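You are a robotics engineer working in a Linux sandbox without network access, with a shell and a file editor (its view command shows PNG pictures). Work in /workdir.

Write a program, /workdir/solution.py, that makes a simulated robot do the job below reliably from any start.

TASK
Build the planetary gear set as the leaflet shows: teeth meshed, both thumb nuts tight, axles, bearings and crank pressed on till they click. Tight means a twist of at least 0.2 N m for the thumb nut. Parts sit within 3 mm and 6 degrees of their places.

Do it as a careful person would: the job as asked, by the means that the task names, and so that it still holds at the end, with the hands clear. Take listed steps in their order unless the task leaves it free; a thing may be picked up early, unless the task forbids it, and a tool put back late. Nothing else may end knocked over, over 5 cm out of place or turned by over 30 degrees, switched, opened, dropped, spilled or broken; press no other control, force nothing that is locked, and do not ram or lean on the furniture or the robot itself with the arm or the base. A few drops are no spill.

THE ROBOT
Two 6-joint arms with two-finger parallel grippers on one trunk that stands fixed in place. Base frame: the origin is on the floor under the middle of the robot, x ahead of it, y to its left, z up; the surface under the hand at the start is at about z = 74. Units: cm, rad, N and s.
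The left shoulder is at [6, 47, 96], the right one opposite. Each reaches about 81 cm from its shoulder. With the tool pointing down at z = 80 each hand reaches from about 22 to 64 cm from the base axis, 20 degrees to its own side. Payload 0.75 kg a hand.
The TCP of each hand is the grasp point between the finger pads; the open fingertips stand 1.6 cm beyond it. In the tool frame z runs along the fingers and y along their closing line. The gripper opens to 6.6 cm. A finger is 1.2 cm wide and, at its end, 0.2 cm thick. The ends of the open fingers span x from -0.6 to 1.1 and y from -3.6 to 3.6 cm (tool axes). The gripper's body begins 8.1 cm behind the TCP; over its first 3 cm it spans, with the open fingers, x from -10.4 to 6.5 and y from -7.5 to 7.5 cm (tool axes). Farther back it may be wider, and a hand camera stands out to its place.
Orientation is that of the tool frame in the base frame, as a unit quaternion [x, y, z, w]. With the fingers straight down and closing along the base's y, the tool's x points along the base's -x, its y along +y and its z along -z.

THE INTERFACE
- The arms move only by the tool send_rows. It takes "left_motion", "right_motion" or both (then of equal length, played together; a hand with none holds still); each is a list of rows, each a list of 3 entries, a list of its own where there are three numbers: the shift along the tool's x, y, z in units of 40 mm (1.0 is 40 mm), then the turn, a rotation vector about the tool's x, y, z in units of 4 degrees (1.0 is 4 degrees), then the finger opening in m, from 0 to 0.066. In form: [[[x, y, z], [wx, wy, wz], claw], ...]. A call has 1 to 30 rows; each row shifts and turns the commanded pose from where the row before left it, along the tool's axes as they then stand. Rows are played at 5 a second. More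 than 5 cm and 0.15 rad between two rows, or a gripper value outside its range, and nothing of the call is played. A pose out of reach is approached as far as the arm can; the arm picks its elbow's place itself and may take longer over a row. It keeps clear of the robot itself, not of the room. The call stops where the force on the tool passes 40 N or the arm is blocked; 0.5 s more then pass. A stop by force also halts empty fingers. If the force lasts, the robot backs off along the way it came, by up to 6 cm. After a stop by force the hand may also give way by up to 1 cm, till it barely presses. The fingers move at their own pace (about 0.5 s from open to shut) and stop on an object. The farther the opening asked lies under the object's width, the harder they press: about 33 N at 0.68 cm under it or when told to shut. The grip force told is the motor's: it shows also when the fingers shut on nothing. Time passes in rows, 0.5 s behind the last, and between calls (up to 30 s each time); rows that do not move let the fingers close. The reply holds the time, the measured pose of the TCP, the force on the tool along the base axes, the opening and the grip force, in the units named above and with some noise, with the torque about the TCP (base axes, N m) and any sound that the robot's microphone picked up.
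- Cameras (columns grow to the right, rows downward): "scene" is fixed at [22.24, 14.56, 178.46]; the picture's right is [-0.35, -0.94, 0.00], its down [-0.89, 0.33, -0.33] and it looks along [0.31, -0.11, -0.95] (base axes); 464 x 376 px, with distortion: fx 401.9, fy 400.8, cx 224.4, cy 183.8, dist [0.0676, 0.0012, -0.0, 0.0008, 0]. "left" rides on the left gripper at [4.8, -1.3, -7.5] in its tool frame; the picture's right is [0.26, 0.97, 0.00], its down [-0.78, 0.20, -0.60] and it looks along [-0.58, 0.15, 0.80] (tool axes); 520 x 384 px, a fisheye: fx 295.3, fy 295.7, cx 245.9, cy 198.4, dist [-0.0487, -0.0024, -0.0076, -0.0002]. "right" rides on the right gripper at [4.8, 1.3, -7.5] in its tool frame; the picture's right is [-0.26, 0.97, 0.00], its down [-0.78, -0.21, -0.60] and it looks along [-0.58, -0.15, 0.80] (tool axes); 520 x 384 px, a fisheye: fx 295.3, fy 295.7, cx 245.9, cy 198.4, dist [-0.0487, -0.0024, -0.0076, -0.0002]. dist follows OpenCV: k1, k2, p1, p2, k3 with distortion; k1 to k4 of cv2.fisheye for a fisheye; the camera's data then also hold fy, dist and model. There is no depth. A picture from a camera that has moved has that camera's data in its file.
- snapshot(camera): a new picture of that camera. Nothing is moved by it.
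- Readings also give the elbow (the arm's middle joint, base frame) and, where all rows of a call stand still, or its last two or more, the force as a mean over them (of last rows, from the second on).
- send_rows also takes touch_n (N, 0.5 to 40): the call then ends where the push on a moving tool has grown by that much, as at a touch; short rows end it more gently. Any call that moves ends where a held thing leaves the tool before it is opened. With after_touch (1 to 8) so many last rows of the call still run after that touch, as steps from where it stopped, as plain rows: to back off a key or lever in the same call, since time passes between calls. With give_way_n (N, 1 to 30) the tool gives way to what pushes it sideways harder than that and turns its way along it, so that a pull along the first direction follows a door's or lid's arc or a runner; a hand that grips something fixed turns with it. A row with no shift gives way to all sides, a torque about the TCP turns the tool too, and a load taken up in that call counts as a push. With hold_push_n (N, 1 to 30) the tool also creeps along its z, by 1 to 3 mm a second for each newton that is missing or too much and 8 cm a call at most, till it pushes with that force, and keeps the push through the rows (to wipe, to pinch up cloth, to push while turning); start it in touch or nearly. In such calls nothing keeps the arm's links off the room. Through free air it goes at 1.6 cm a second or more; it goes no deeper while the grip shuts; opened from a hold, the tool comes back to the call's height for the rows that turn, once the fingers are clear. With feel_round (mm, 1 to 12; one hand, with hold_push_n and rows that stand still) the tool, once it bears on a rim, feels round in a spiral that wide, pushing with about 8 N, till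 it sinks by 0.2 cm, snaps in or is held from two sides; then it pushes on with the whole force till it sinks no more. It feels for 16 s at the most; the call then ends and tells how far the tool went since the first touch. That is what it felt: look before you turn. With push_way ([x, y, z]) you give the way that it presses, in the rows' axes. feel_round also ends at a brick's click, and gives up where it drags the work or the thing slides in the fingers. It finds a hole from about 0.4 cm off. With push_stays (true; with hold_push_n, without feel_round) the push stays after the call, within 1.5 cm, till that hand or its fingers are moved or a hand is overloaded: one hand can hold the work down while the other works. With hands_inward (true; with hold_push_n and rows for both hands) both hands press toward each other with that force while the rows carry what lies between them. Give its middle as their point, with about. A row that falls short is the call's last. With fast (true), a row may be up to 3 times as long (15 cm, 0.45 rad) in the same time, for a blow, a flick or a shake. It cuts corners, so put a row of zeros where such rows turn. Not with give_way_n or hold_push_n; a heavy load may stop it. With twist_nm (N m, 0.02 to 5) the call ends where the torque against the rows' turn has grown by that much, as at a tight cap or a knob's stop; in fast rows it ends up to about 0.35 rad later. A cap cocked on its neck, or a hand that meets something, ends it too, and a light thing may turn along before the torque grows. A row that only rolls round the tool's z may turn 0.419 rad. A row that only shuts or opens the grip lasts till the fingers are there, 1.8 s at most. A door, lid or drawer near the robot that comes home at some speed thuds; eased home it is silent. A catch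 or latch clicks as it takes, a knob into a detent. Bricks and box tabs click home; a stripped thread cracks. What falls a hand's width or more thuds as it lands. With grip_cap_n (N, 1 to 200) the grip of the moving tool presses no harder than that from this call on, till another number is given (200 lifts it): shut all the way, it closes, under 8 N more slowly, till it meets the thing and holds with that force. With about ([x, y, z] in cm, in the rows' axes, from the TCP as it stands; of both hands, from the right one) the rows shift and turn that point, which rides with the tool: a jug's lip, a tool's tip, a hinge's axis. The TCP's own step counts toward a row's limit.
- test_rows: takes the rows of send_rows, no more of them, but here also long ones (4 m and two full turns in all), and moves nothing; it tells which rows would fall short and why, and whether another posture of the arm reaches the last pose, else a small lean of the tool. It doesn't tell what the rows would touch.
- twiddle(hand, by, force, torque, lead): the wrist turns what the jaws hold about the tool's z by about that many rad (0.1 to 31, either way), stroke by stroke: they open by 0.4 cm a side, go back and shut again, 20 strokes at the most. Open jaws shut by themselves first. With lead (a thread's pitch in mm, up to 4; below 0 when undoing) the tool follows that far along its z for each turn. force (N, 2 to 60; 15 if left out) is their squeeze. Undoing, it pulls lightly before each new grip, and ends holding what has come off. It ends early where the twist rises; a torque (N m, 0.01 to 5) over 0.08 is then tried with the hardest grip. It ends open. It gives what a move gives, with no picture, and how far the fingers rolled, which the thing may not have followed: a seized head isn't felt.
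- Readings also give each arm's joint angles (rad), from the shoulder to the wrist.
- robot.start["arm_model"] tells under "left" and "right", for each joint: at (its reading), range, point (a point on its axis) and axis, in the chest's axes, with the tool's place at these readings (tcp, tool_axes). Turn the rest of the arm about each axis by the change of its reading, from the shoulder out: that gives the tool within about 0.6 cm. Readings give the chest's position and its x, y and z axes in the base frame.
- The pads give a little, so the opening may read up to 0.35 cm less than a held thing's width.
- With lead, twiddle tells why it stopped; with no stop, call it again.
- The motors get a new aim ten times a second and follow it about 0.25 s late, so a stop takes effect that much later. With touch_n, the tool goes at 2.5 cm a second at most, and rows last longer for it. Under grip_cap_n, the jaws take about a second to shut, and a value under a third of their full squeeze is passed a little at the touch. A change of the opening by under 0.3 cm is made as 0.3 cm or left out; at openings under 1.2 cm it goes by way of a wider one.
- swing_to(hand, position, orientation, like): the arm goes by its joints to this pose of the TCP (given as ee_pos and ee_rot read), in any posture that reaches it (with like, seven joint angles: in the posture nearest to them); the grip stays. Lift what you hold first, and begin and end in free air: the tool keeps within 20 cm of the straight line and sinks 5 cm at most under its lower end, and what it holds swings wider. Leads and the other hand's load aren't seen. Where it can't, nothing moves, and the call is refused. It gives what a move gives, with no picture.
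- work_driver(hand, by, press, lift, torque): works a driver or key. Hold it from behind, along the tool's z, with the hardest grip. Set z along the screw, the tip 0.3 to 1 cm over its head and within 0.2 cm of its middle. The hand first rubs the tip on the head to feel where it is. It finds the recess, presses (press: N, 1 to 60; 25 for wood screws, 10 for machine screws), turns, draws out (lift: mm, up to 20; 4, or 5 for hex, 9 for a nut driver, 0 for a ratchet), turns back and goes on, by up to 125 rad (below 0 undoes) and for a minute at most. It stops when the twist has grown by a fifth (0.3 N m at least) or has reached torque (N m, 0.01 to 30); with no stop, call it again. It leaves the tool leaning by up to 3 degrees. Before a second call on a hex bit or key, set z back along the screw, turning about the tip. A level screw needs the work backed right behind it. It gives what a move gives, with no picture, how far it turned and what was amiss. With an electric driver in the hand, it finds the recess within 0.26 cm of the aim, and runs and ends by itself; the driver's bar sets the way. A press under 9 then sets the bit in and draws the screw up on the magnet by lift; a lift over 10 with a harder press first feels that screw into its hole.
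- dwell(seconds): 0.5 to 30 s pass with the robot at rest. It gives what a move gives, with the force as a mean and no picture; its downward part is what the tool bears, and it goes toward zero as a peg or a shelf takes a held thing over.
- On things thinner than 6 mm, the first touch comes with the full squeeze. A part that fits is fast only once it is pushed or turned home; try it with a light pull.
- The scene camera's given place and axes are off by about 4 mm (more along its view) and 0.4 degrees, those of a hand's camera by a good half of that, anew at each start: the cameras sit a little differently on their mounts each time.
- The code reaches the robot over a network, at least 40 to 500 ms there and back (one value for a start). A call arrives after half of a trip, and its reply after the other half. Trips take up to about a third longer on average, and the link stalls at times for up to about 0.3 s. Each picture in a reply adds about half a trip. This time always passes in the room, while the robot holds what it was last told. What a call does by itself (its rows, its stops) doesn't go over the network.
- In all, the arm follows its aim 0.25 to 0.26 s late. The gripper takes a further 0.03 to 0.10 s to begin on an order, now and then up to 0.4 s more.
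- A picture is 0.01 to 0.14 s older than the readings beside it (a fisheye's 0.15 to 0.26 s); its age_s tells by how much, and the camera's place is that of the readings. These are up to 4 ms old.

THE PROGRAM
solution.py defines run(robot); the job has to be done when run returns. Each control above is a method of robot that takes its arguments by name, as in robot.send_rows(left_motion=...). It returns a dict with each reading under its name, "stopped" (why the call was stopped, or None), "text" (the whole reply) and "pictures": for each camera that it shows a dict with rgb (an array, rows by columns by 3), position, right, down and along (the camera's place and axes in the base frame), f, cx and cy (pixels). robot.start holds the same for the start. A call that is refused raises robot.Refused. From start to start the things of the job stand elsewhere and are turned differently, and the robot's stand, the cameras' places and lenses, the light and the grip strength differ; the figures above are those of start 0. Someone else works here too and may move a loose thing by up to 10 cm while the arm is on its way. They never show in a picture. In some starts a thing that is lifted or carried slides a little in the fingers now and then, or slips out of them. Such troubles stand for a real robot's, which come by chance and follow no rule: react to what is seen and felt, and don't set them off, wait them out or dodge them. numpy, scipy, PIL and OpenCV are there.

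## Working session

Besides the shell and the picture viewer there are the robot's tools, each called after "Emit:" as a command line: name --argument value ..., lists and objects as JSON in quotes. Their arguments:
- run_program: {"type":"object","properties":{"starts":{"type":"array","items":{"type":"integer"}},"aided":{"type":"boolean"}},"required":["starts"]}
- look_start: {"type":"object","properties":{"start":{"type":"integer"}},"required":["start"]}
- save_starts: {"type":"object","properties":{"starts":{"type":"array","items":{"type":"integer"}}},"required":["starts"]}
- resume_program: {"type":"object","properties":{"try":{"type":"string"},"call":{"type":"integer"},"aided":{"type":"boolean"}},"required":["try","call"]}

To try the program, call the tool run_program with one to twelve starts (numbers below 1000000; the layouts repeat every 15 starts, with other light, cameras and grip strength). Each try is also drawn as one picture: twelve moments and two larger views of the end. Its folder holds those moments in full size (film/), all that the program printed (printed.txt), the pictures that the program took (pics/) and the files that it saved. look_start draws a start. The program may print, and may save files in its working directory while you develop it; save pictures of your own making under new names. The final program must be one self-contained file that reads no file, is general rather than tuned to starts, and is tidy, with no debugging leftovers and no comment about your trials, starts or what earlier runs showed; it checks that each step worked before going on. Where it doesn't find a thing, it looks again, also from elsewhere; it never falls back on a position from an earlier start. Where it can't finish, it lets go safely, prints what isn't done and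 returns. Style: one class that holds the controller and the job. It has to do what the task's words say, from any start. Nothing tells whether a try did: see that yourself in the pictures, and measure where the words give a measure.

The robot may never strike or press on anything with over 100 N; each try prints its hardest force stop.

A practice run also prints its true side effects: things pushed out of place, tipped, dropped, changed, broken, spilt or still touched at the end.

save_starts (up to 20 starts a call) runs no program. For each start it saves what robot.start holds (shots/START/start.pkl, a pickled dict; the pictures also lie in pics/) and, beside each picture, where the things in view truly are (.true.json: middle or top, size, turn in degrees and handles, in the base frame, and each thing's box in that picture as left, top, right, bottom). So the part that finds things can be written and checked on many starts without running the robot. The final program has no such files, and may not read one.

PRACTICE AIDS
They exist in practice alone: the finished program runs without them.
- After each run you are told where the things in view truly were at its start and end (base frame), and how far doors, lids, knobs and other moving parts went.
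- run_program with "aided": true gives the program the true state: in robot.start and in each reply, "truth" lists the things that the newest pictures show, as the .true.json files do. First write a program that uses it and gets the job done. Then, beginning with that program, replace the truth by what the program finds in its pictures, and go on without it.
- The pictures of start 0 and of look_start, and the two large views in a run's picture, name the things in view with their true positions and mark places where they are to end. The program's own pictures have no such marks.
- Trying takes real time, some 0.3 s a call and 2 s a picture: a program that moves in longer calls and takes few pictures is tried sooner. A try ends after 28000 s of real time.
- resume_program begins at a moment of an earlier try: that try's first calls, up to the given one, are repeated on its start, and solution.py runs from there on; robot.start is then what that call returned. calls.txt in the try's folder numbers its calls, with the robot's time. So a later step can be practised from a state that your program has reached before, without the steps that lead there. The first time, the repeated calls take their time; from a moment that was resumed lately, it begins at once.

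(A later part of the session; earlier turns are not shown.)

View /workdir/v/b.png

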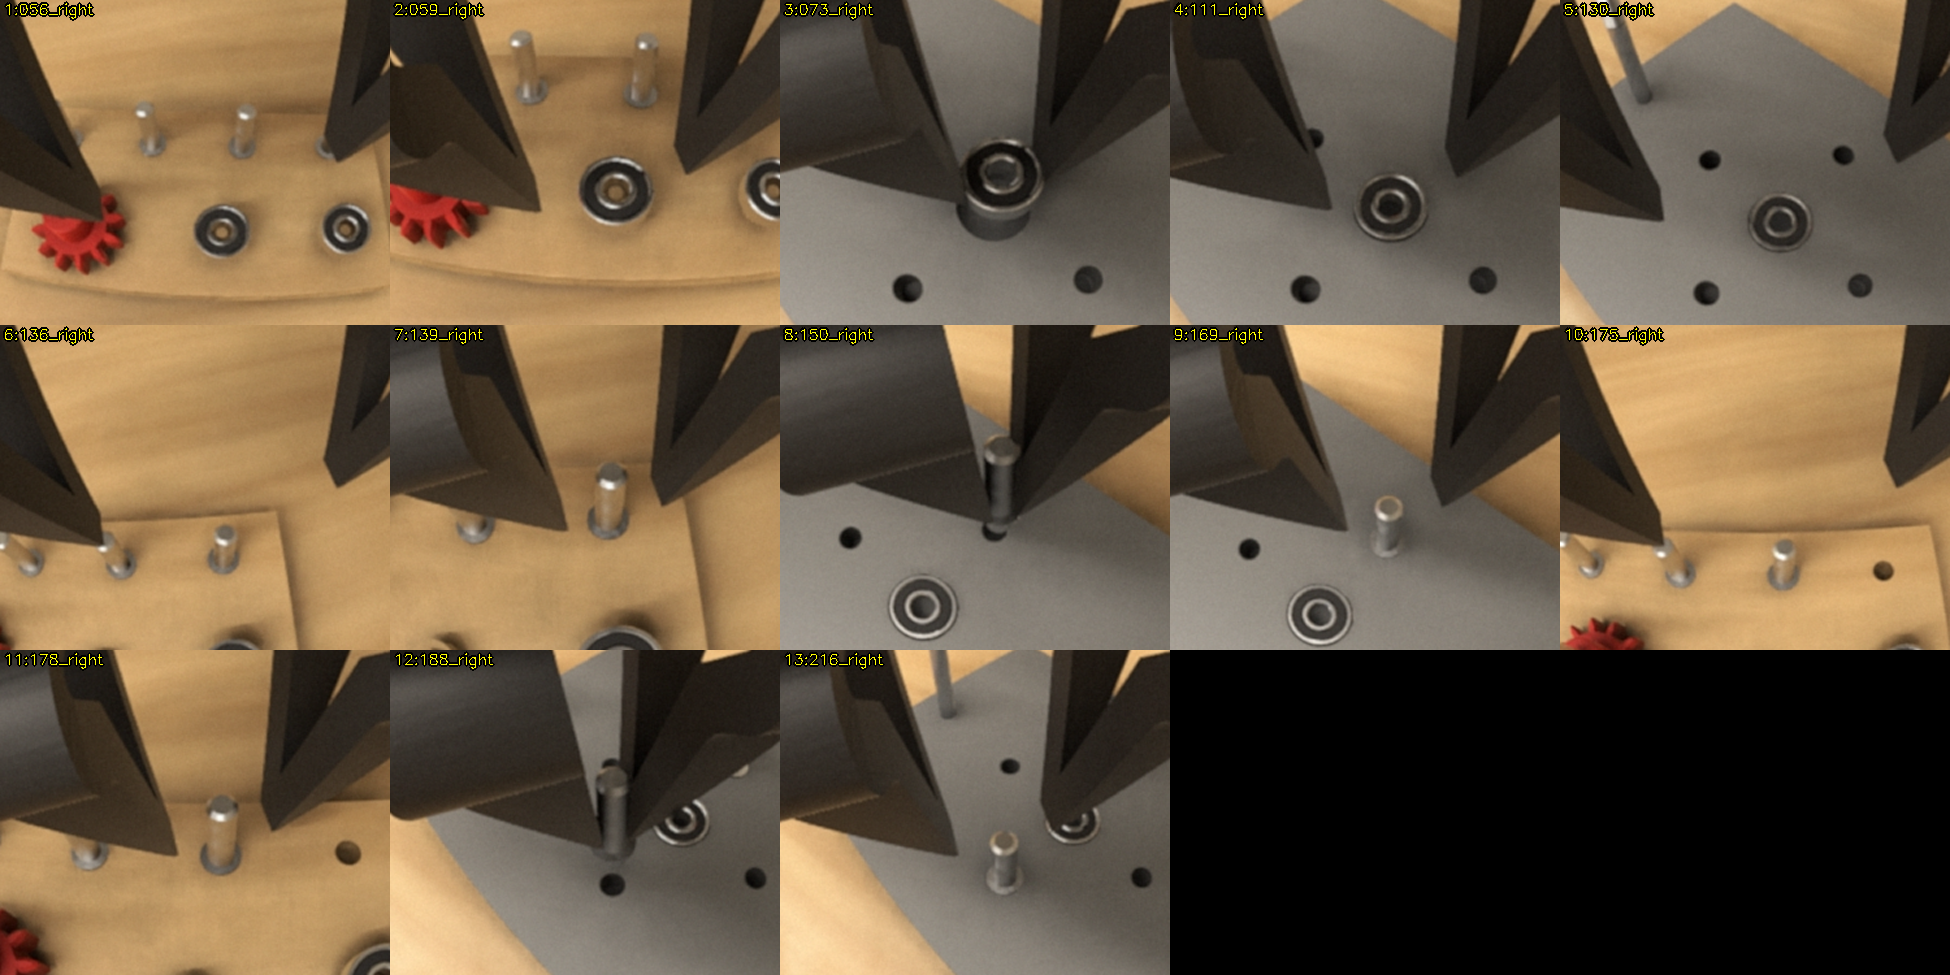

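```bash
cd /workdir && ls && wc -l src/*.py && cat src/a_head.py src/b_shapes.py
```

```text
__pycache__
an1.py
ba.py
build.py
cal0.py
crop.py
dev.py
devrun.py
dims.py
dims2.py
fing.py
fit0.py
gear.py
geo.py
handview.py
j2.py
j3.py
joints.py
kin.py
mont.py
off.py
pics
plotsweep.py
runs
shots
solution.py
src
start0
up.py
v
vis.py
  147 src/a_head.py
  107 src/b_shapes.py
  239 src/c_vision.py
  205 src/d_control.py
   72 src/e_hand.py
  770 total
"""Builds the planetary gear set of the leaflet with two soft arms and their cameras.

Lengths are in cm, poses are 4 x 4 matrices in the base frame unless a name says otherwise.
"""
import cv2
import numpy as np
from scipy.optimize import least_squares
from scipy.spatial.transform import Rotation

TABLE = 74.0
UP = np.array([0.0, 0.0, 1.0])
SHOULDER = {"left": np.array([6.0, 47.0, 96.0]), "right": np.array([6.0, -47.0, 96.0])}
MIRROR = {"left": -1, "right": 1}
JOINT_LOW = np.array([-3.05, -1.81, 0.04, -3.05, -1.83, -3.05])
JOINT_HIGH = np.array([3.05, 1.22, 3.10, 3.05, 2.19, 3.05])
# Half the range of commands over which friction keeps each joint still (rad).
DEAD_BAND = np.array([2.3, 14.0, 7.5, 3.5, 4.0, 4.0]) * 1e-3
# The joints' stiffness (N m per rad), and those that make fine moves: waist, shoulder and wrist.
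STIFFNESS = np.array([370.0, 370.0, 370.0, 130.0, 130.0, 130.0])
FINE_JOINTS = [0, 1, 4]
# The middle of the fingers' ends in the tool frame, and their widest opening.
TIPS = np.array([0.3, 0.0, 1.7])
OPEN = 6.6


# ---------------------------------------------------------------- geometry

def rot_z(angle):
    c, s = np.cos(angle), np.sin(angle)
    return np.array([[c, -s, 0.0], [s, c, 0.0], [0.0, 0.0, 1.0]])


def rot_y(angle):
    c, s = np.cos(angle), np.sin(angle)
    return np.array([[c, 0.0, s], [0.0, 1.0, 0.0], [-s, 0.0, c]])


def turn(vector):
    return Rotation.from_rotvec(vector).as_matrix()


def turn_vector(matrix):
    return Rotation.from_matrix(matrix).as_rotvec()


def pose(place, axes=None):
    out = np.eye(4)
    out[:3, 3] = place
    if axes is not None:
        out[:3, :3] = axes
    return out


def upright(x, y, z=TABLE, yaw=0.0):
    return pose([x, y, z], rot_z(yaw))


def inverse(frame):
    return pose(-frame[:3, 3] @ frame[:3, :3], frame[:3, :3].T)


def apply(frame, points):
    return np.asarray(points) @ frame[:3, :3].T + frame[:3, 3]


def shifted(frame, by):
    return pose(frame[:3, 3] + by, frame[:3, :3])


def raised(frame, height):
    return shifted(frame, height * UP)


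def difference(goal, frame):
    """The shift and the turn, along the base's axes, that take frame to goal."""
    return np.r_[goal[:3, 3] - frame[:3, 3], turn_vector(goal[:3, :3] @ frame[:3, :3].T)]


def moved(frame, step):
    return pose(frame[:3, 3] + step[:3], turn(step[3:]) @ frame[:3, :3])


def yaw_of(frame):
    return np.arctan2(frame[1, 0] - frame[0, 1], frame[0, 0] + frame[1, 1])


def lean_of(frame):
    """The angle between a frame's z and the vertical, in degrees."""
    return np.degrees(np.arccos(np.clip(frame[2, 2], -1, 1)))


def wrap(angle, period=2 * np.pi):
    return (angle + period / 2) % period - period / 2


def heading(angle):
    return np.array([np.cos(angle), np.sin(angle), 0.0])


def apart(a, b):
    """The level distance of two places."""
    return np.linalg.norm(np.asarray(a)[..., :2] - np.asarray(b)[..., :2], axis=-1)


def hand_pose(tips, azimuth, tilt=0.0):
    """The tool with its fingertips at a place, facing the azimuth and pointing ahead by the tilt."""
    axes = rot_z(azimuth) @ rot_y(np.pi - tilt)
    return pose(np.asarray(tips) - axes @ TIPS, axes)


def bearing(hand, place):
    x, y = np.asarray(place)[:2] - SHOULDER[hand][:2]
    return np.arctan2(y, x)


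def arm_pose(hand, joints):
    m = MIRROR[hand]
    waist = rot_z(m * joints[0])
    forearm = waist @ rot_y(joints[1] + joints[2])
    wrist = SHOULDER[hand] + waist @ rot_y(joints[1]) @ [5.955, 0.0, 30.0] + 30.0 * forearm[:, 2]
    axes = forearm @ rot_z(m * joints[3]) @ rot_y(joints[4]) @ rot_z(m * joints[5])
    return pose(wrist + 19.98 * axes[:, 2], axes)


def arm_joints(hand, tool):
    """The joints that reach a pose with elbow up and wrist bent down, or None."""
    m = MIRROR[hand]
    wrist = tool[:3, 3] - 19.98 * tool[:3, 2] - SHOULDER[hand]
    upper, crook = np.hypot(5.955, 30.0), np.arctan2(5.955, 30.0)
    cosine = (wrist @ wrist - upper ** 2 - 30.0 ** 2) / (2 * upper * 30.0)
    if abs(cosine) > 1:
        return None
    elbow, waist = np.arccos(cosine), np.arctan2(wrist[1], wrist[0])
    pitch = (np.arctan2(np.hypot(wrist[0], wrist[1]), wrist[2])
             - np.arctan2(30.0 * np.sin(elbow), upper + 30.0 * cosine))
    rest = (rot_z(waist) @ rot_y(pitch + elbow)).T @ tool[:3, :3]
    return np.array([m * waist, pitch - crook, elbow + crook, m * np.arctan2(rest[1, 2], rest[0, 2]),
                     np.arccos(np.clip(rest[2, 2], -1, 1)), m * np.arctan2(rest[2, 1], -rest[2, 0])])


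def within_reach(hand, tool):
    """Whether a pose lies well inside the arm's reach and away from its straight postures."""
    joints = arm_joints(hand, tool)
    return (joints is not None and joints[2] > 0.72 and joints[4] > 0.3 and abs(joints[3]) < 1.5
            and np.all(joints > JOINT_LOW + 0.25) and np.all(joints < JOINT_HIGH - [.2, .12, .2, .2, .2, .25]))


# ---------------------------------------------------------------- the parts

def circle(radius, x=0.0, y=0.0, count=36):
    angle = np.arange(count) * 2 * np.pi / count
    return np.c_[x + radius * np.cos(angle), y + radius * np.sin(angle)]


def polygon(corners, spacing):
    corners = np.asarray(corners, float)
    sides = zip(corners, np.roll(corners, -1, axis=0))
    return np.vstack([np.linspace(a, b, max(1, round(np.linalg.norm(b - a) / spacing)), endpoint=False)
                      for a, b in sides])


def rectangle(half_x, half_y, spacing):
    return polygon([[half_x, half_y], [-half_x, half_y], [-half_x, -half_y], [half_x, -half_y]], spacing)


def toothed(count, flank, spacing):
    """A gear's outline with a tooth on the x axis; flank lists (radius, half width) from root to tip."""
    flank = np.asarray(flank, float)
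    tooth = np.vstack([flank * [1, -1], flank[::-1]])
    return polygon(np.vstack([tooth @ rot_z(2 * np.pi * k / count)[:2, :2].T for k in range(count)]), spacing)


def shape(colour, solids, marks=()):
    """A part as the cameras see it, standing on z = 0.

    Solids are prisms (outlines, bottom, top) of one colour. Marks are level outlines
    (points, height, colour) with that colour on their left.
    """
    return {"colour": colour, "solids": solids, "marks": list(marks),
            "radius": max(np.linalg.norm(lines[0], axis=1).max() for lines, _, _ in solids),
            "height": max(top for _, _, top in solids)}


PLATE_TOP = 1.8
POST_TOP = 7.8
POSTS = np.array([[8.0, 0.0, 0.0], [-8.0, 0.0, 0.0]])
AXLES = np.array([[3.6, 0.0, 0.0], [-3.6, 0.0, 0.0], [0.0, 3.6, 0.0], [0.0, -3.6, 0.0]])
# Where the parts stand in their rack, whose x runs along the row of axles.
RACK = {"axle": [[x, 0.0, 0.2] for x in (6.3, 2.1, -2.1, -6.3)], "sun": [[-4.8, -4.6, 0.8]],
        "bearing": [[1.2, -4.6, 2.2], [6.2, -4.6, 2.2]]}
# How far above its foot each part is taken, and its width there.
GRIPS = {"bearing": (0.4, 2.2), "axle": (1.9, 0.8), "ring": (0.5, 1.3), "planet": (1.6, 1.8), "sun": (2.2, 1.8),
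         "sleeve": (1.7, 1.8), "bridge": (0.3, 3.2), "nut": (0.25, 2.85), "collar": (0.4, 1.55),
         "crank": (0.45, 5.25), "knob": (1.6, 1.5)}
PINION = toothed(12, [[1.44, .21], [1.8, .14], [2.0, .04]], 0.16)
SEAL = [(circle(0.94), 0.7, "dark"), (circle(0.6, count=20)[::-1], 0.7, "dark")]
SHAPES = {
    "plate": shape("grey", [([rectangle(9.8, 7.2, 0.45)], 0.4, PLATE_TOP)],
                   [(circle(0.4, x, y, 14), PLATE_TOP, "dark") for x, y, _ in AXLES]),
    "bearing": shape(None, [([circle(1.1)], 0, 0.7)], SEAL),
    "axle": shape(None, [([circle(0.4, count=16)], 0, 4.2), ([circle(0.65, count=24)], 1.3, 1.45)],
                  [(circle(0.65, count=24), 1.4, "grey"), (circle(0.39, count=16), 4.12, "grey")]),
    "ring": shape("blue", [([circle(6.6, count=120), toothed(36, [[5.72, .27], [5.2, .03]], 0.3)[::-1]], 0, 1.4)]),
    "planet": shape("yellow", [([PINION], 0, 1.1), ([circle(0.89)], 1.1, 2.6)],
                    [(circle(0.42, count=20), 2.6, "dark")]),
    "sun": shape("red", [([PINION], 1.0, 1.9), ([circle(0.9)], 1.9, 2.9)]),
    "sleeve": shape("white", [([circle(0.9)], 0.08, 3.36)], [(circle(0.44, count=20), 3.36, "dark")]),
    "bridge": shape("orange", [([rectangle(9.4, 1.6, 0.4)], 0, 1.0)],
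                    [(circle(0.445, x, 0, 14), 1.0, "dark") for x, _, _ in POSTS]),
    "nut": shape("dark", [([circle(1.41)], 0, 0.84)], [(circle(0.655, count=20)[::-1], 0.82, "dark")]),
    "collar": shape("green", [([circle(0.78)], 0, 1.05)], [(circle(0.42, count=20), 1.05, "dark")]),
    "crank": shape("green", [([circle(2.63, count=60)], 0, 1.3)]),
    "knob": shape("purple", [([circle(0.68)], 0, 1.55), ([circle(0.77)], 1.55, 2.4), ([circle(0.55)], 2.4, 2.65)]),
}


def finger_sections(opening, side):
    """The corners of one finger's cross-sections from its end to its root, in the tool frame."""
    sections = [(0.0, -0.2, 0.82, 0.1), (2.5, -1.1, 1.3, 1.35), (5.0, -2.1, 2.0, 2.55), (5.8, -2.4, 2.85, 2.85),
                (6.6, -2.7, 3.1, 3.0), (7.5, -2.6, 2.6, 3.0), (9.3, -2.1, 2.1, 3.0)]
    return np.array([[[x, side * (opening / 2 + y), 1.6 - depth]
                      for x, y in ((back, .1 * depth), (front, .1 * depth), (front, outer), (back, outer))]
                     for depth, back, front, outer in sections])


def hand_points(hand, opening):
    """Points all over the fingers, the gripper's body and its camera, in the tool frame."""
    points = []
    for side in (1, -1):
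        sections = finger_sections(opening, side)
        rings = np.concatenate([np.linspace(sections, np.roll(sections, 1, axis=1), 4, endpoint=False)[k]
                                for k in range(4)], axis=1)
        points.append(np.linspace(rings[:-1], rings[1:], 3, endpoint=False).reshape(-1, 3))
    points.append([[x, y, -7.8] for x in (-2.5, 0, 2.5) for y in np.arange(-7.5, 7.6, 1.5)])
    points.append([[x, 1.3 * MIRROR[hand] + y, z] for x, z in ((4, -8), (5, -7.4), (6.4, -8.6)) for y in (-1, 0, 1)])
    points.append([[x, y, -10.5] for x in (-5, -8, -10.5) for y in (-2.5, 0, 2.5)])
    return np.vstack(points)


def finger_outline(hand):
    """Points and tangents on the edges of the open fingers' ends, in the tool frame."""
    points, tangents = [], []
    for side in (1, -1):
        near = side == MIRROR[hand]
        back, front = np.array([-0.2, -0.008, 1.616]), np.array([0.82, -0.008, 1.616])
        edges = [([1.18, 1.09, -0.384], front + [0, 0.136 * near, 0], 12), (front, back, 7),
                 (back, [-1.275, 0.294, -1.384], 14)]
        for start, end, count in edges:
            line = (np.linspace(start, end, count + 4)[2:-2] + [0, OPEN / 2, 0]) * [1, side, 1]
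            points.append(line)
            tangents.append(np.tile(side * (line[1] - line[0]), (count, 1)))
    return np.vstack(points), np.vstack(tangents)
```

```bash
cd /workdir && cat src/c_vision.py src/d_control.py
```

```text
# ---------------------------------------------------------------- seeing

# How much a pixel looks like each colour, from the logarithms of its green and blue shares
# and of its brightness, all counted from the wood of the table.
COLOURS = {
    "grey": lambda g, b, light: 1.6 * np.clip(b, -0.1, 0.5),
    "dark": lambda g, b, light: -light,
    "white": lambda g, b, light: 2.0 * (light + (2 * b - g) / 3),
    "yellow": lambda g, b, light: 1.5 * np.clip(g - b - 1.5 * np.abs(g), -0.25, 0.6),
    "orange": lambda g, b, light: 0.7 * np.clip(-b - 2 * np.abs(g + 0.43), -0.7, 0.9),
    "red": lambda g, b, light: np.clip(-g - 0.1, 0, 0.9),
    "blue": lambda g, b, light: np.clip(b - 0.3, 0, 1.0),
    "green": lambda g, b, light: np.clip(g - 0.05, 0, 0.8),
    "purple": lambda g, b, light: 1.5 * np.clip(np.minimum(b + 0.1, b - 2 * g), 0, 0.6),
}


def camera_pose(picture):
    axes = np.array([picture["right"], picture["down"], picture["along"]], float).T
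    return pose(picture["position"], Rotation.from_matrix(axes).as_matrix())


def project(view, points):
    """The pixels of points that are given in the camera's frame."""
    x, y, z = np.moveaxis(points, -1, 0)
    k = view["dist"]
    if view["model"] == "fisheye":
        off = np.hypot(x, y) + 1e-12
        angle = np.minimum(np.arctan2(off, z), 1.3)
        a2 = angle ** 2
        scale = angle * (1 + a2 * (k[0] + a2 * (k[1] + a2 * (k[2] + a2 * k[3])))) / off
        x, y = x * scale, y * scale
    else:
        x, y = x / z, y / z
        r2 = x * x + y * y
        scale = 1 + r2 * (k[0] + r2 * (k[1] + r2 * k[4]))
        x, y = (x * scale + 2 * k[2] * x * y + k[3] * (r2 + 2 * x * x),
                y * scale + k[2] * (r2 + 2 * y * y) + 2 * k[3] * x * y)
    return np.stack([view["f"] * x + view["cx"], view["fy"] * y + view["cy"]], axis=-1)


def pixels_of(view, points):
    return project(view, apply(inverse(view["eye"]), points))


def on_level(view, pixels, height):
    """Where the rays through pixels meet the level of that height."""
    lens = np.array([[view["f"], 0, view["cx"]], [0, view["fy"], view["cy"]], [0, 0, 1]])
    undistort = cv2.fisheye.undistortPoints if view["model"] == "fisheye" else cv2.undistortPoints
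    flat = undistort(np.asarray(pixels, float).reshape(-1, 1, 2), lens, np.asarray(view["dist"], float))[:, 0]
    rays = np.c_[flat, np.ones(len(flat))] @ view["eye"][:3, :3].T
    origin = view["eye"][:3, 3]
    return origin + rays * ((height - origin[2]) / np.minimum(rays[:, 2], -1e-3))[:, None]


def sample(image, pixels, outside=None):
    grid = pixels.reshape(len(pixels), -1, 2).astype(np.float32)
    border = cv2.BORDER_REPLICATE if outside is None else cv2.BORDER_CONSTANT
    values = cv2.remap(image, grid, None, cv2.INTER_LINEAR, borderMode=border, borderValue=outside or 0)
    return values.reshape(pixels.shape[:-1] + image.shape[2:])


def make_view(picture, eye):
    """A picture made ready for measuring, taken from the pose eye."""
    view = {key: picture[key] for key in ("f", "fy", "cx", "cy", "dist", "model")}
    smooth = cv2.GaussianBlur(np.asarray(picture["rgb"], np.float32), (0, 0), 0.7)
    rows, columns = np.indices(smooth.shape[:2])
    blind = np.hypot(columns - view["cx"], rows - view["cy"]) > 0.94 * view["f"]
    view.update(eye=eye, rgb=smooth, wood=np.zeros(3), maps={}, blind=blind.astype(np.uint8) * 255)
    return view


def wood_colour(view):
    """The logarithm of the table's colour in a view, or None where too little of it shows."""
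    grid = np.stack(np.meshgrid(np.arange(42.0, 74), np.arange(-55.0, 55), [TABLE]), axis=-1).reshape(-1, 3)
    pixels = pixels_of(view, grid)
    colours = sample(view["rgb"], pixels)[sample(view["blind"], pixels, 255) == 0]
    colours = colours[(colours[:, 0] > 1.25 * colours[:, 2]) & (colours[:, 0] > 70) & (colours[:, 0] < 250)]
    return np.log(np.median(colours, axis=0) + 12) if len(colours) > 60 else None


def shares(view):
    if "shares" not in view["maps"]:
        red, green, blue = np.moveaxis((np.log(view["rgb"] + 12) - view["wood"]).astype(np.float32), -1, 0)
        view["maps"]["shares"] = green - red, blue - red, (red + green + blue) / 3
    return view["maps"]["shares"]


def colour_map(view, colour):
    if colour not in view["maps"]:
        view["maps"][colour] = COLOURS[colour](*shares(view))
    return view["maps"][colour]


def fill(mask, outlines):
    cv2.fillPoly(mask, [np.round(np.clip(line, -3000, 3000) * 16).astype(np.int32) for line in outlines],
                 255, shift=4)


def paint(view, part, frame, mask=None):
    """Marks the pixels that a part covers."""
    mask = np.zeros_like(view["blind"]) if mask is None else mask
    seen = inverse(view["eye"]) @ frame
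    for lines, bottom, top in part["solids"]:
        low, high = ([project(view, apply(seen, np.c_[line, np.full(len(line), z)])) for line in lines]
                     for z in (bottom, top))
        for share in np.linspace(0, 1, int(min(np.abs(high[0] - low[0]).max() / 1.5, 80)) + 2):
            fill(mask, [a + share * (b - a) for a, b in zip(low, high)])
    return mask


def paint_fingers(view, mount, opening):
    """Marks the pixels that the fingers of a camera's own hand cover."""
    mask = np.zeros_like(view["blind"])
    for side in (1, -1):
        sections = finger_sections(opening, side)
        pixels = project(view, apply(inverse(mount), np.linspace(sections, np.roll(sections, 1, axis=1), 4)))
        for k in range(len(sections) - 1):
            fill(mask, [cv2.convexHull(pixels[:, k:k + 2].reshape(-1, 2).astype(np.float32))[:, 0]])
    return mask


def edge_pixels(view, seen, points, tangents):
    """The pixels of edge points, and the directions there from the edges' left to their right."""
    pixels = project(view, apply(seen, points))
    along = project(view, apply(seen, points + 0.01 * tangents)) - pixels
    along /= np.linalg.norm(along, axis=1, keepdims=True) + 1e-12
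    return pixels, np.c_[-along[:, 1], along[:, 0]]


def outline(view, part, frame):
    """The points, tangents and colours of the edges that a part shows to a view."""
    seen = inverse(view["eye"]) @ frame
    eye = inverse(seen)[:3, 3]
    pieces = []

    def level(line, heights):
        along = np.roll(line, -1, axis=0) - np.roll(line, 1, axis=0)
        along /= np.linalg.norm(along, axis=1, keepdims=True)
        return np.c_[line, np.broadcast_to(heights, len(line))], np.c_[along, np.zeros(len(line))]

    for lines, bottom, top in part["solids"] if part["colour"] else ():
        for line in lines:
            points, along = level(line, top)
            facing = ((eye - points) * np.cross(along, UP)).sum(axis=1)
            points[facing > 0, 2] = bottom
            pieces.append((points, along))
            heights = np.arange(bottom + 0.12, top - 0.05, 0.16)
            for k in np.flatnonzero((facing > 0) != (np.roll(facing, 1) > 0)) if len(line) <= 60 else ():
                corner = line[k] if abs(facing[k]) < abs(facing[k - 1]) else line[k - 1]
                pieces.append((np.c_[np.tile(corner, (len(heights), 1)), heights],
                               np.tile(-UP if facing[k] > 0 else UP, (len(heights), 1))))
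    edges = []
    if pieces:
        points, tangents = (np.vstack(column) for column in zip(*pieces))
        pixels, normals = edge_pixels(view, seen, points, tangents)
        covered = paint(view, part, frame)
        keep = (sample(covered, pixels + 2.2 * normals) < 60) & (sample(covered, pixels - 1.2 * normals) > 190)
        edges.append((points[keep], tangents[keep], np.full(keep.sum(), part["colour"], object)))
    for line, height, colour in part["marks"]:
        edges.append((*level(line, height), np.full(len(line), colour, object)))
    return tuple(np.concatenate(column) for column in zip(*edges))


def contrast(view, colours, inner, outer):
    out = np.zeros(inner.shape[:-1], np.float32)
    for colour in set(colours):
        mine = colours == colour
        out[mine] = sample(colour_map(view, colour), inner[mine]) - sample(colour_map(view, colour), outer[mine])
    return out


def find_edges(view, colours, pixels, normals, reach):
    """How far along each normal the best edge lies, and whether there is one."""
    steps = np.arange(-reach, reach + 0.01, 0.5)
    line = pixels[:, None] + steps[:, None] * normals[:, None]
    drop = contrast(view, colours, line - normals[:, None], line + normals[:, None])
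    best = np.argmax(np.minimum(drop, 0.25 + 0.3 * drop) * (1 - 0.3 * (steps / reach) ** 2), axis=1)
    across = steps[best, None] + np.arange(-2.5, 2.51, 0.5)
    profile = sample(view["rgb"], pixels[:, None] + across[..., None] * normals[:, None])
    change = profile[:, :1] - profile[:, -1:]
    inside = ((profile - profile[:, -1:]) * change).sum(axis=2) / ((change ** 2).sum(axis=2) + 1e-6)
    offsets = steps[best] + 0.5 * np.clip(inside[:, 1:-1], 0, 1).sum(axis=1) - 2.25
    return offsets, drop[np.arange(len(best)), best] > 0.09


def best_shift(view, colours, pixels, normals, reach):
    """The shift in the picture that lays an outline best onto edges."""
    steps = np.linspace(-reach, reach, 2 * int(reach / 1.5) + 1)
    shifts = np.stack(np.meshgrid(steps, steps), axis=-1).reshape(-1, 2)
    grid = pixels[:, None] + shifts
    drop = contrast(view, colours, grid - 1.5 * normals[:, None], grid + 1.5 * normals[:, None])
    score = np.clip(drop, -0.1, 0.4).sum(axis=0) * (1 - 0.15 * (shifts ** 2).sum(axis=1) / reach ** 2)
    return shifts[np.argmax(score)]


def fit_edges(view, edges_at, guess, spread, search=0, blind=None):
    """Moves a frame until its edges lie on those of the picture.

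    spread is how far the guess may be off along and about the base's axes, search how many pixels
    it may be off. Gives the frame, the share of the edge points in sight that were found, their
    number, and the information (inverse covariance) that the picture held about the frame.
    """
    blind = view["blind"] if blind is None else view["blind"] | blind
    blind = cv2.dilate(blind, np.ones((5, 5), np.uint8))
    prior = np.diag(1 / np.asarray(spread, float) ** 2)
    to_eye, frame = inverse(view["eye"]), guess
    for stage, reach in enumerate(([search] if search else []) + [5, 3, 2, 2]):
        points, tangents, colours = edges_at(frame)
        pixels, normals = edge_pixels(view, to_eye @ frame, points, tangents) if len(points) else (points, points)
        shown = sample(blind, pixels, 255) == 0 if len(points) else np.zeros(0, bool)
        if shown.sum() < 8:
            return guess, 0.0, 0, np.zeros((6, 6))
        points, colours, pixels, normals = points[shown], colours[shown], pixels[shown], normals[shown]
        if search and stage == 0:
            goals, found = pixels + best_shift(view, colours, pixels, normals, search), np.ones(len(points), bool)
        else:
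            offsets, found = find_edges(view, colours, pixels, normals, reach)
            goals = pixels + offsets[:, None] * normals
        trust = found / (0.25 ** 2 * max(1.0, found.sum() / 20))
        for _ in range(4):
            world = apply(frame, points)
            pixels = project(view, apply(to_eye, world))
            miss = ((goals - pixels) * normals).sum(axis=1)
            slope = np.stack([((project(view, apply(to_eye, world + 1e-3 * axis)) - pixels) * normals).sum(axis=1)
                              for axis in np.eye(3)], axis=1) / 1e-3
            slope = np.c_[slope, np.cross(world - frame[:3, 3], slope)]
            weight = trust / (1 + (miss / (0.35 * reach if reach > 2 else 0.7)) ** 2) ** 2
            information = slope.T @ (slope * weight[:, None])
            pull = slope.T @ (weight * miss) + prior @ difference(guess, frame)
            frame = moved(frame, np.linalg.solve(information + prior, pull))
    good = found & (np.abs(miss) < 0.9)
    return frame, good.mean(), int(good.sum()), information


def fit_part(view, part, guess, spread, search=0, blind=None):
    return fit_edges(view, lambda frame: outline(view, part, frame), guess, spread, search, blind)


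class GearSetBuilder:
    """The controller of both arms and the job."""

    def __init__(self, robot):
        self.robot = robot
        self.reply = robot.start
        self.aim = {hand: self.reading(hand) for hand in SHOULDER}
        self.claw = {hand: OPEN for hand in SHOULDER}
        self.lead = {hand: np.zeros(6) for hand in SHOULDER}
        self.sag = {hand: np.array([0, -0.009, 0, 0, 0, 0]) for hand in SHOULDER}
        self.given_mount = {hand: inverse(self.reading(hand)) @ camera_pose(robot.start["pictures"][hand])
                            for hand in SHOULDER}
        self.mount = dict(self.given_mount)
        self.joint_error = {hand: np.zeros(6) for hand in SHOULDER}
        self.place_error = {hand: np.zeros(3) for hand in SHOULDER}
        self.wood = {}
        self.clicks = 0

    # ------------------------------------------------------------ moving

    def reading(self, hand):
        """The tool's pose as the motors tell it."""
        return pose(self.reply[hand + "_ee_pos"], Rotation.from_quat(self.reply[hand + "_ee_rot"]).as_matrix())

    def motor_joints(self, hand, reading):
        joints = arm_joints(hand, reading)
        return np.array(self.reply[hand + "_joint angles"])[[0, 1, 3, 4, 5, 6]] if joints is None else joints

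    def corrected(self, hand, reading):
        """Where the tool truly is at a reading."""
        joints = self.motor_joints(hand, reading) + self.joint_error[hand]
        return shifted(arm_pose(hand, joints), self.place_error[hand])

    def tool(self, hand):
        return self.corrected(hand, self.reading(hand))

    def tips(self, hand):
        return apply(self.tool(hand), TIPS)

    def opening(self, hand):
        return self.reply[hand + "_gripper_width"]

    def joints_for(self, hand, tool):
        """What the motors read when the tool truly has that pose, or None."""
        joints = arm_joints(hand, shifted(tool, -self.place_error[hand]))
        return None if joints is None else joints - self.joint_error[hand]

    def can_reach(self, hand, tool):
        joints = self.joints_for(hand, tool)
        return joints is not None and within_reach(hand, arm_pose(hand, joints))

    def joints(self, hand):
        return self.motor_joints(hand, self.reading(hand))

    def note(self, hand, reply, aim=None):
        """Takes in a reply; without an aim, the commanded pose is now the measured one."""
        self.reply = reply
        self.clicks += "click" in reply["text"].lower()
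        self.aim[hand] = self.reading(hand) if aim is None else aim
        if aim is None:
            self.lead[hand] = np.clip(-self.sag[hand], -DEAD_BAND, DEAD_BAND)
        return reply

    def play(self, hand, aims, rest=0, **options):
        """Sends the commanded pose through a list of poses, with still rows after them."""
        aims = list(aims) + [aims[-1] if len(aims) else self.aim[hand]] * rest
        for first in range(0, len(aims), 30):
            rows, last = [], self.aim[hand]
            for aim in aims[first:first + 30]:
                step = inverse(last) @ aim
                rows.append([np.round(step[:3, 3] / 4, 7).tolist(),
                             np.round(np.degrees(turn_vector(step[:3, :3])) / 4, 7).tolist(), self.claw[hand] / 100])
                last = aim
            reply = self.robot.send_rows(**{hand + "_motion": rows}, **options)
            self.note(hand, reply, None if reply["stopped"] else last)
            if reply["stopped"]:
                break
        return self.reply

    def drive(self, hand, path, rest=0, free=True, load=0.0, **options):
        """Takes the joints along a path, commanding each ahead of it by its sag and its friction.

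        A move in free air shows the sag anew; load is a further offset at the path's end.
        """
        aims, last = [self.aim[hand]], self.joints(hand)
        whole = np.abs(np.diff([last, *path], axis=0)).sum(axis=0)
        for count, joints in enumerate(path, 1):
            pull = np.clip((joints - last) / np.minimum(0.002, whole / len(path) + 1e-9), -1, 1)
            behind = np.maximum(0.85 * DEAD_BAND - np.sign(pull) * self.lead[hand], 0)
            self.lead[hand] = self.lead[hand] + pull * behind
            command = joints + self.sag[hand] + self.lead[hand] + load * count / len(path)
            aims += self.bridged(aims[-1], arm_pose(hand, command))
            last = joints
        reply = self.play(hand, aims[1:], rest, **options)
        if free and not reply["stopped"]:
            self.sag[hand] = command - self.lead[hand] - self.joints(hand)
        return reply

    @staticmethod
    def bridged(start, end):
        """The poses from one to another in steps that a row may take."""
        step = difference(end, start)
        count = int(max(np.linalg.norm(step[:3]) / 4.8, np.linalg.norm(step[3:]) / 0.145)) + 1
        return [moved(start, step * (k + 1) / count) for k in range(count)]

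    def go(self, hand, goal, pace=3.5, **options):
        """Moves the tool straight to a pose, by pace cm a row at the most."""
        start, now, end = self.tool(hand), self.joints(hand), self.joints_for(hand, goal)
        if end is None:
            raise RuntimeError("a pose is out of reach")
        rows = 1.5 * max(np.linalg.norm(goal[:3, 3] - start[:3, 3]) / pace, np.abs(end - now).max() / 0.11,
                         np.linalg.norm(difference(goal, start)[3:]) / 0.1)
        ways = np.linspace(0, 1, int(np.ceil(max(rows, 1))) + 1)[1:]
        path = []
        for way in ways ** 2 * (3 - 2 * ways):
            between = now + way * (end - now)
            axes = arm_pose(hand, between + self.joint_error[hand])[:3, :3]
            joints = self.joints_for(hand, pose(start[:3, 3] + way * (goal[:3, 3] - start[:3, 3]), axes))
            path.append(between if joints is None else joints)
        path = np.array(path)
        still = np.abs(path - now).max(axis=0) < 0.003
        path[:, still] = now[still]
        return self.drive(hand, path, **options)

    def jacobian(self, hand, point):
        """How a point of the tool moves with each joint (cm per rad)."""
        joints = self.joints(hand) + self.joint_error[hand]
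        here = apply(arm_pose(hand, joints), point)
        return np.stack([(apply(arm_pose(hand, joints + 1e-5 * unit), point) - here) / 1e-5 for unit in np.eye(6)], 1)

    def nudge(self, hand, shift, point=TIPS, wiggle=0.02, **options):
        """Shifts a point of the tool a short way with the fewest joints, rolling to and fro to keep them loose."""
        slopes, step = self.jacobian(hand, point), np.zeros(6)
        step[FINE_JOINTS] = np.linalg.solve(slopes[:, FINE_JOINTS], shift)
        step[(np.abs(step) * np.linalg.norm(slopes, axis=0) < 0.025) & (step * self.lead[hand] < 0)] = 0
        if step[1] * self.lead[hand][1] < 0 and abs(shift[2]) < 0.1:
            step[1] = 0
        path = self.joints(hand) + np.outer([0.3, 0.6, 0.85, 1.0], step)
        path[:, 5] += wiggle * np.array([1, 0, -1, 0])
        return self.drive(hand, path, **options)

    def push(self, hand, force, point=TIPS, wiggle=0.0):
        """Presses a point of the tool straight down on what it touches; gives the point's height."""
        torque = -force * self.jacobian(hand, point)[2] / 100
        self.lead[hand] = np.clip(torque / 1.5, -1, 1) * 0.85 * DEAD_BAND
        before = self.motor_joints(hand, self.aim[hand])
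        command = self.joints(hand) + self.sag[hand] + self.lead[hand] + torque / STIFFNESS
        path = before + np.outer([0.35, 0.7, 1, 1, 1, 1], command - before)
        path[:, 5] += wiggle * np.array([0.5, 1, 0, -1, -0.5, 0])
        self.play(hand, [arm_pose(hand, joints) for joints in path])
        return apply(self.tool(hand), point)[2]

    def grip(self, hand, opening, **options):
        self.claw[hand] = float(np.clip(opening, 0, OPEN))
        self.play(hand, [], rest=1, **options)
        return self.opening(hand)

    # ------------------------------------------------------------ looking

    def look(self, camera):
        """A new view; that of a hand knows the tool's pose and leaves out its own fingers."""
        if camera != "scene":
            self.play(camera, [], rest=1)
        picture = self.robot.snapshot(camera=camera)["pictures"][camera]
        if camera == "scene":
            view = make_view(picture, camera_pose(picture))
        else:
            reading = camera_pose(picture) @ inverse(self.given_mount[camera])
            tool = self.corrected(camera, reading)
            view = make_view(picture, tool @ self.mount[camera])
            view.update(reading=reading, tool=tool, rim=view["blind"])
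            view["blind"] = view["rim"] | paint_fingers(view, self.mount[camera], self.opening(camera))
        if self.wood.get(camera) is None:
            self.wood[camera] = wood_colour(view)
        if self.wood[camera] is not None:
            view["wood"] = self.wood[camera]
        return view

    def find_fingers(self, hand, view):
        """Takes the camera's true place on the hand from where it shows the open fingers."""
        points, tangents = finger_outline(hand)
        colours = np.full(len(points), "dark", object)
        local = dict(view, eye=self.given_mount[hand], blind=view["rim"])
        frame, share, _, _ = fit_edges(local, lambda _: (points, tangents, colours), np.eye(4),
                                       [0.4] * 3 + [1e-4] * 3, search=20)
        if share > 0.75:
            self.mount[hand] = inverse(frame) @ self.given_mount[hand]
        return share > 0.75

    def calibrate(self, hand, sights):
        """Fits the errors of the joints' readings to sights (reading, plate in the tool frame, weight)."""
        start = self.corrected(hand, sights[0][0]) @ sights[0][1]

        def misses(x):
            plate = upright(x[9], x[10], TABLE, x[11])
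            out = [x[:6] / [.02, .02, .02, .06, .04, .08], x[6:9] / 0.4]
            for reading, seen in sights:
                tool = shifted(arm_pose(hand, self.motor_joints(hand, reading) + x[:6]), x[6:9])
                out.append(difference(tool @ seen, plate) / ([0.08] * 3 + [0.005] * 3))
            return np.concatenate(out)

        fit = least_squares(misses, np.r_[np.zeros(9), start[:2, 3], yaw_of(start)], loss="soft_l1", f_scale=2)
        self.joint_error[hand], self.place_error[hand] = fit.x[:6], fit.x[6:9]
        return upright(fit.x[9], fit.x[10], TABLE, fit.x[11]), np.sqrt(np.mean(fit.fun[9:] ** 2))
```

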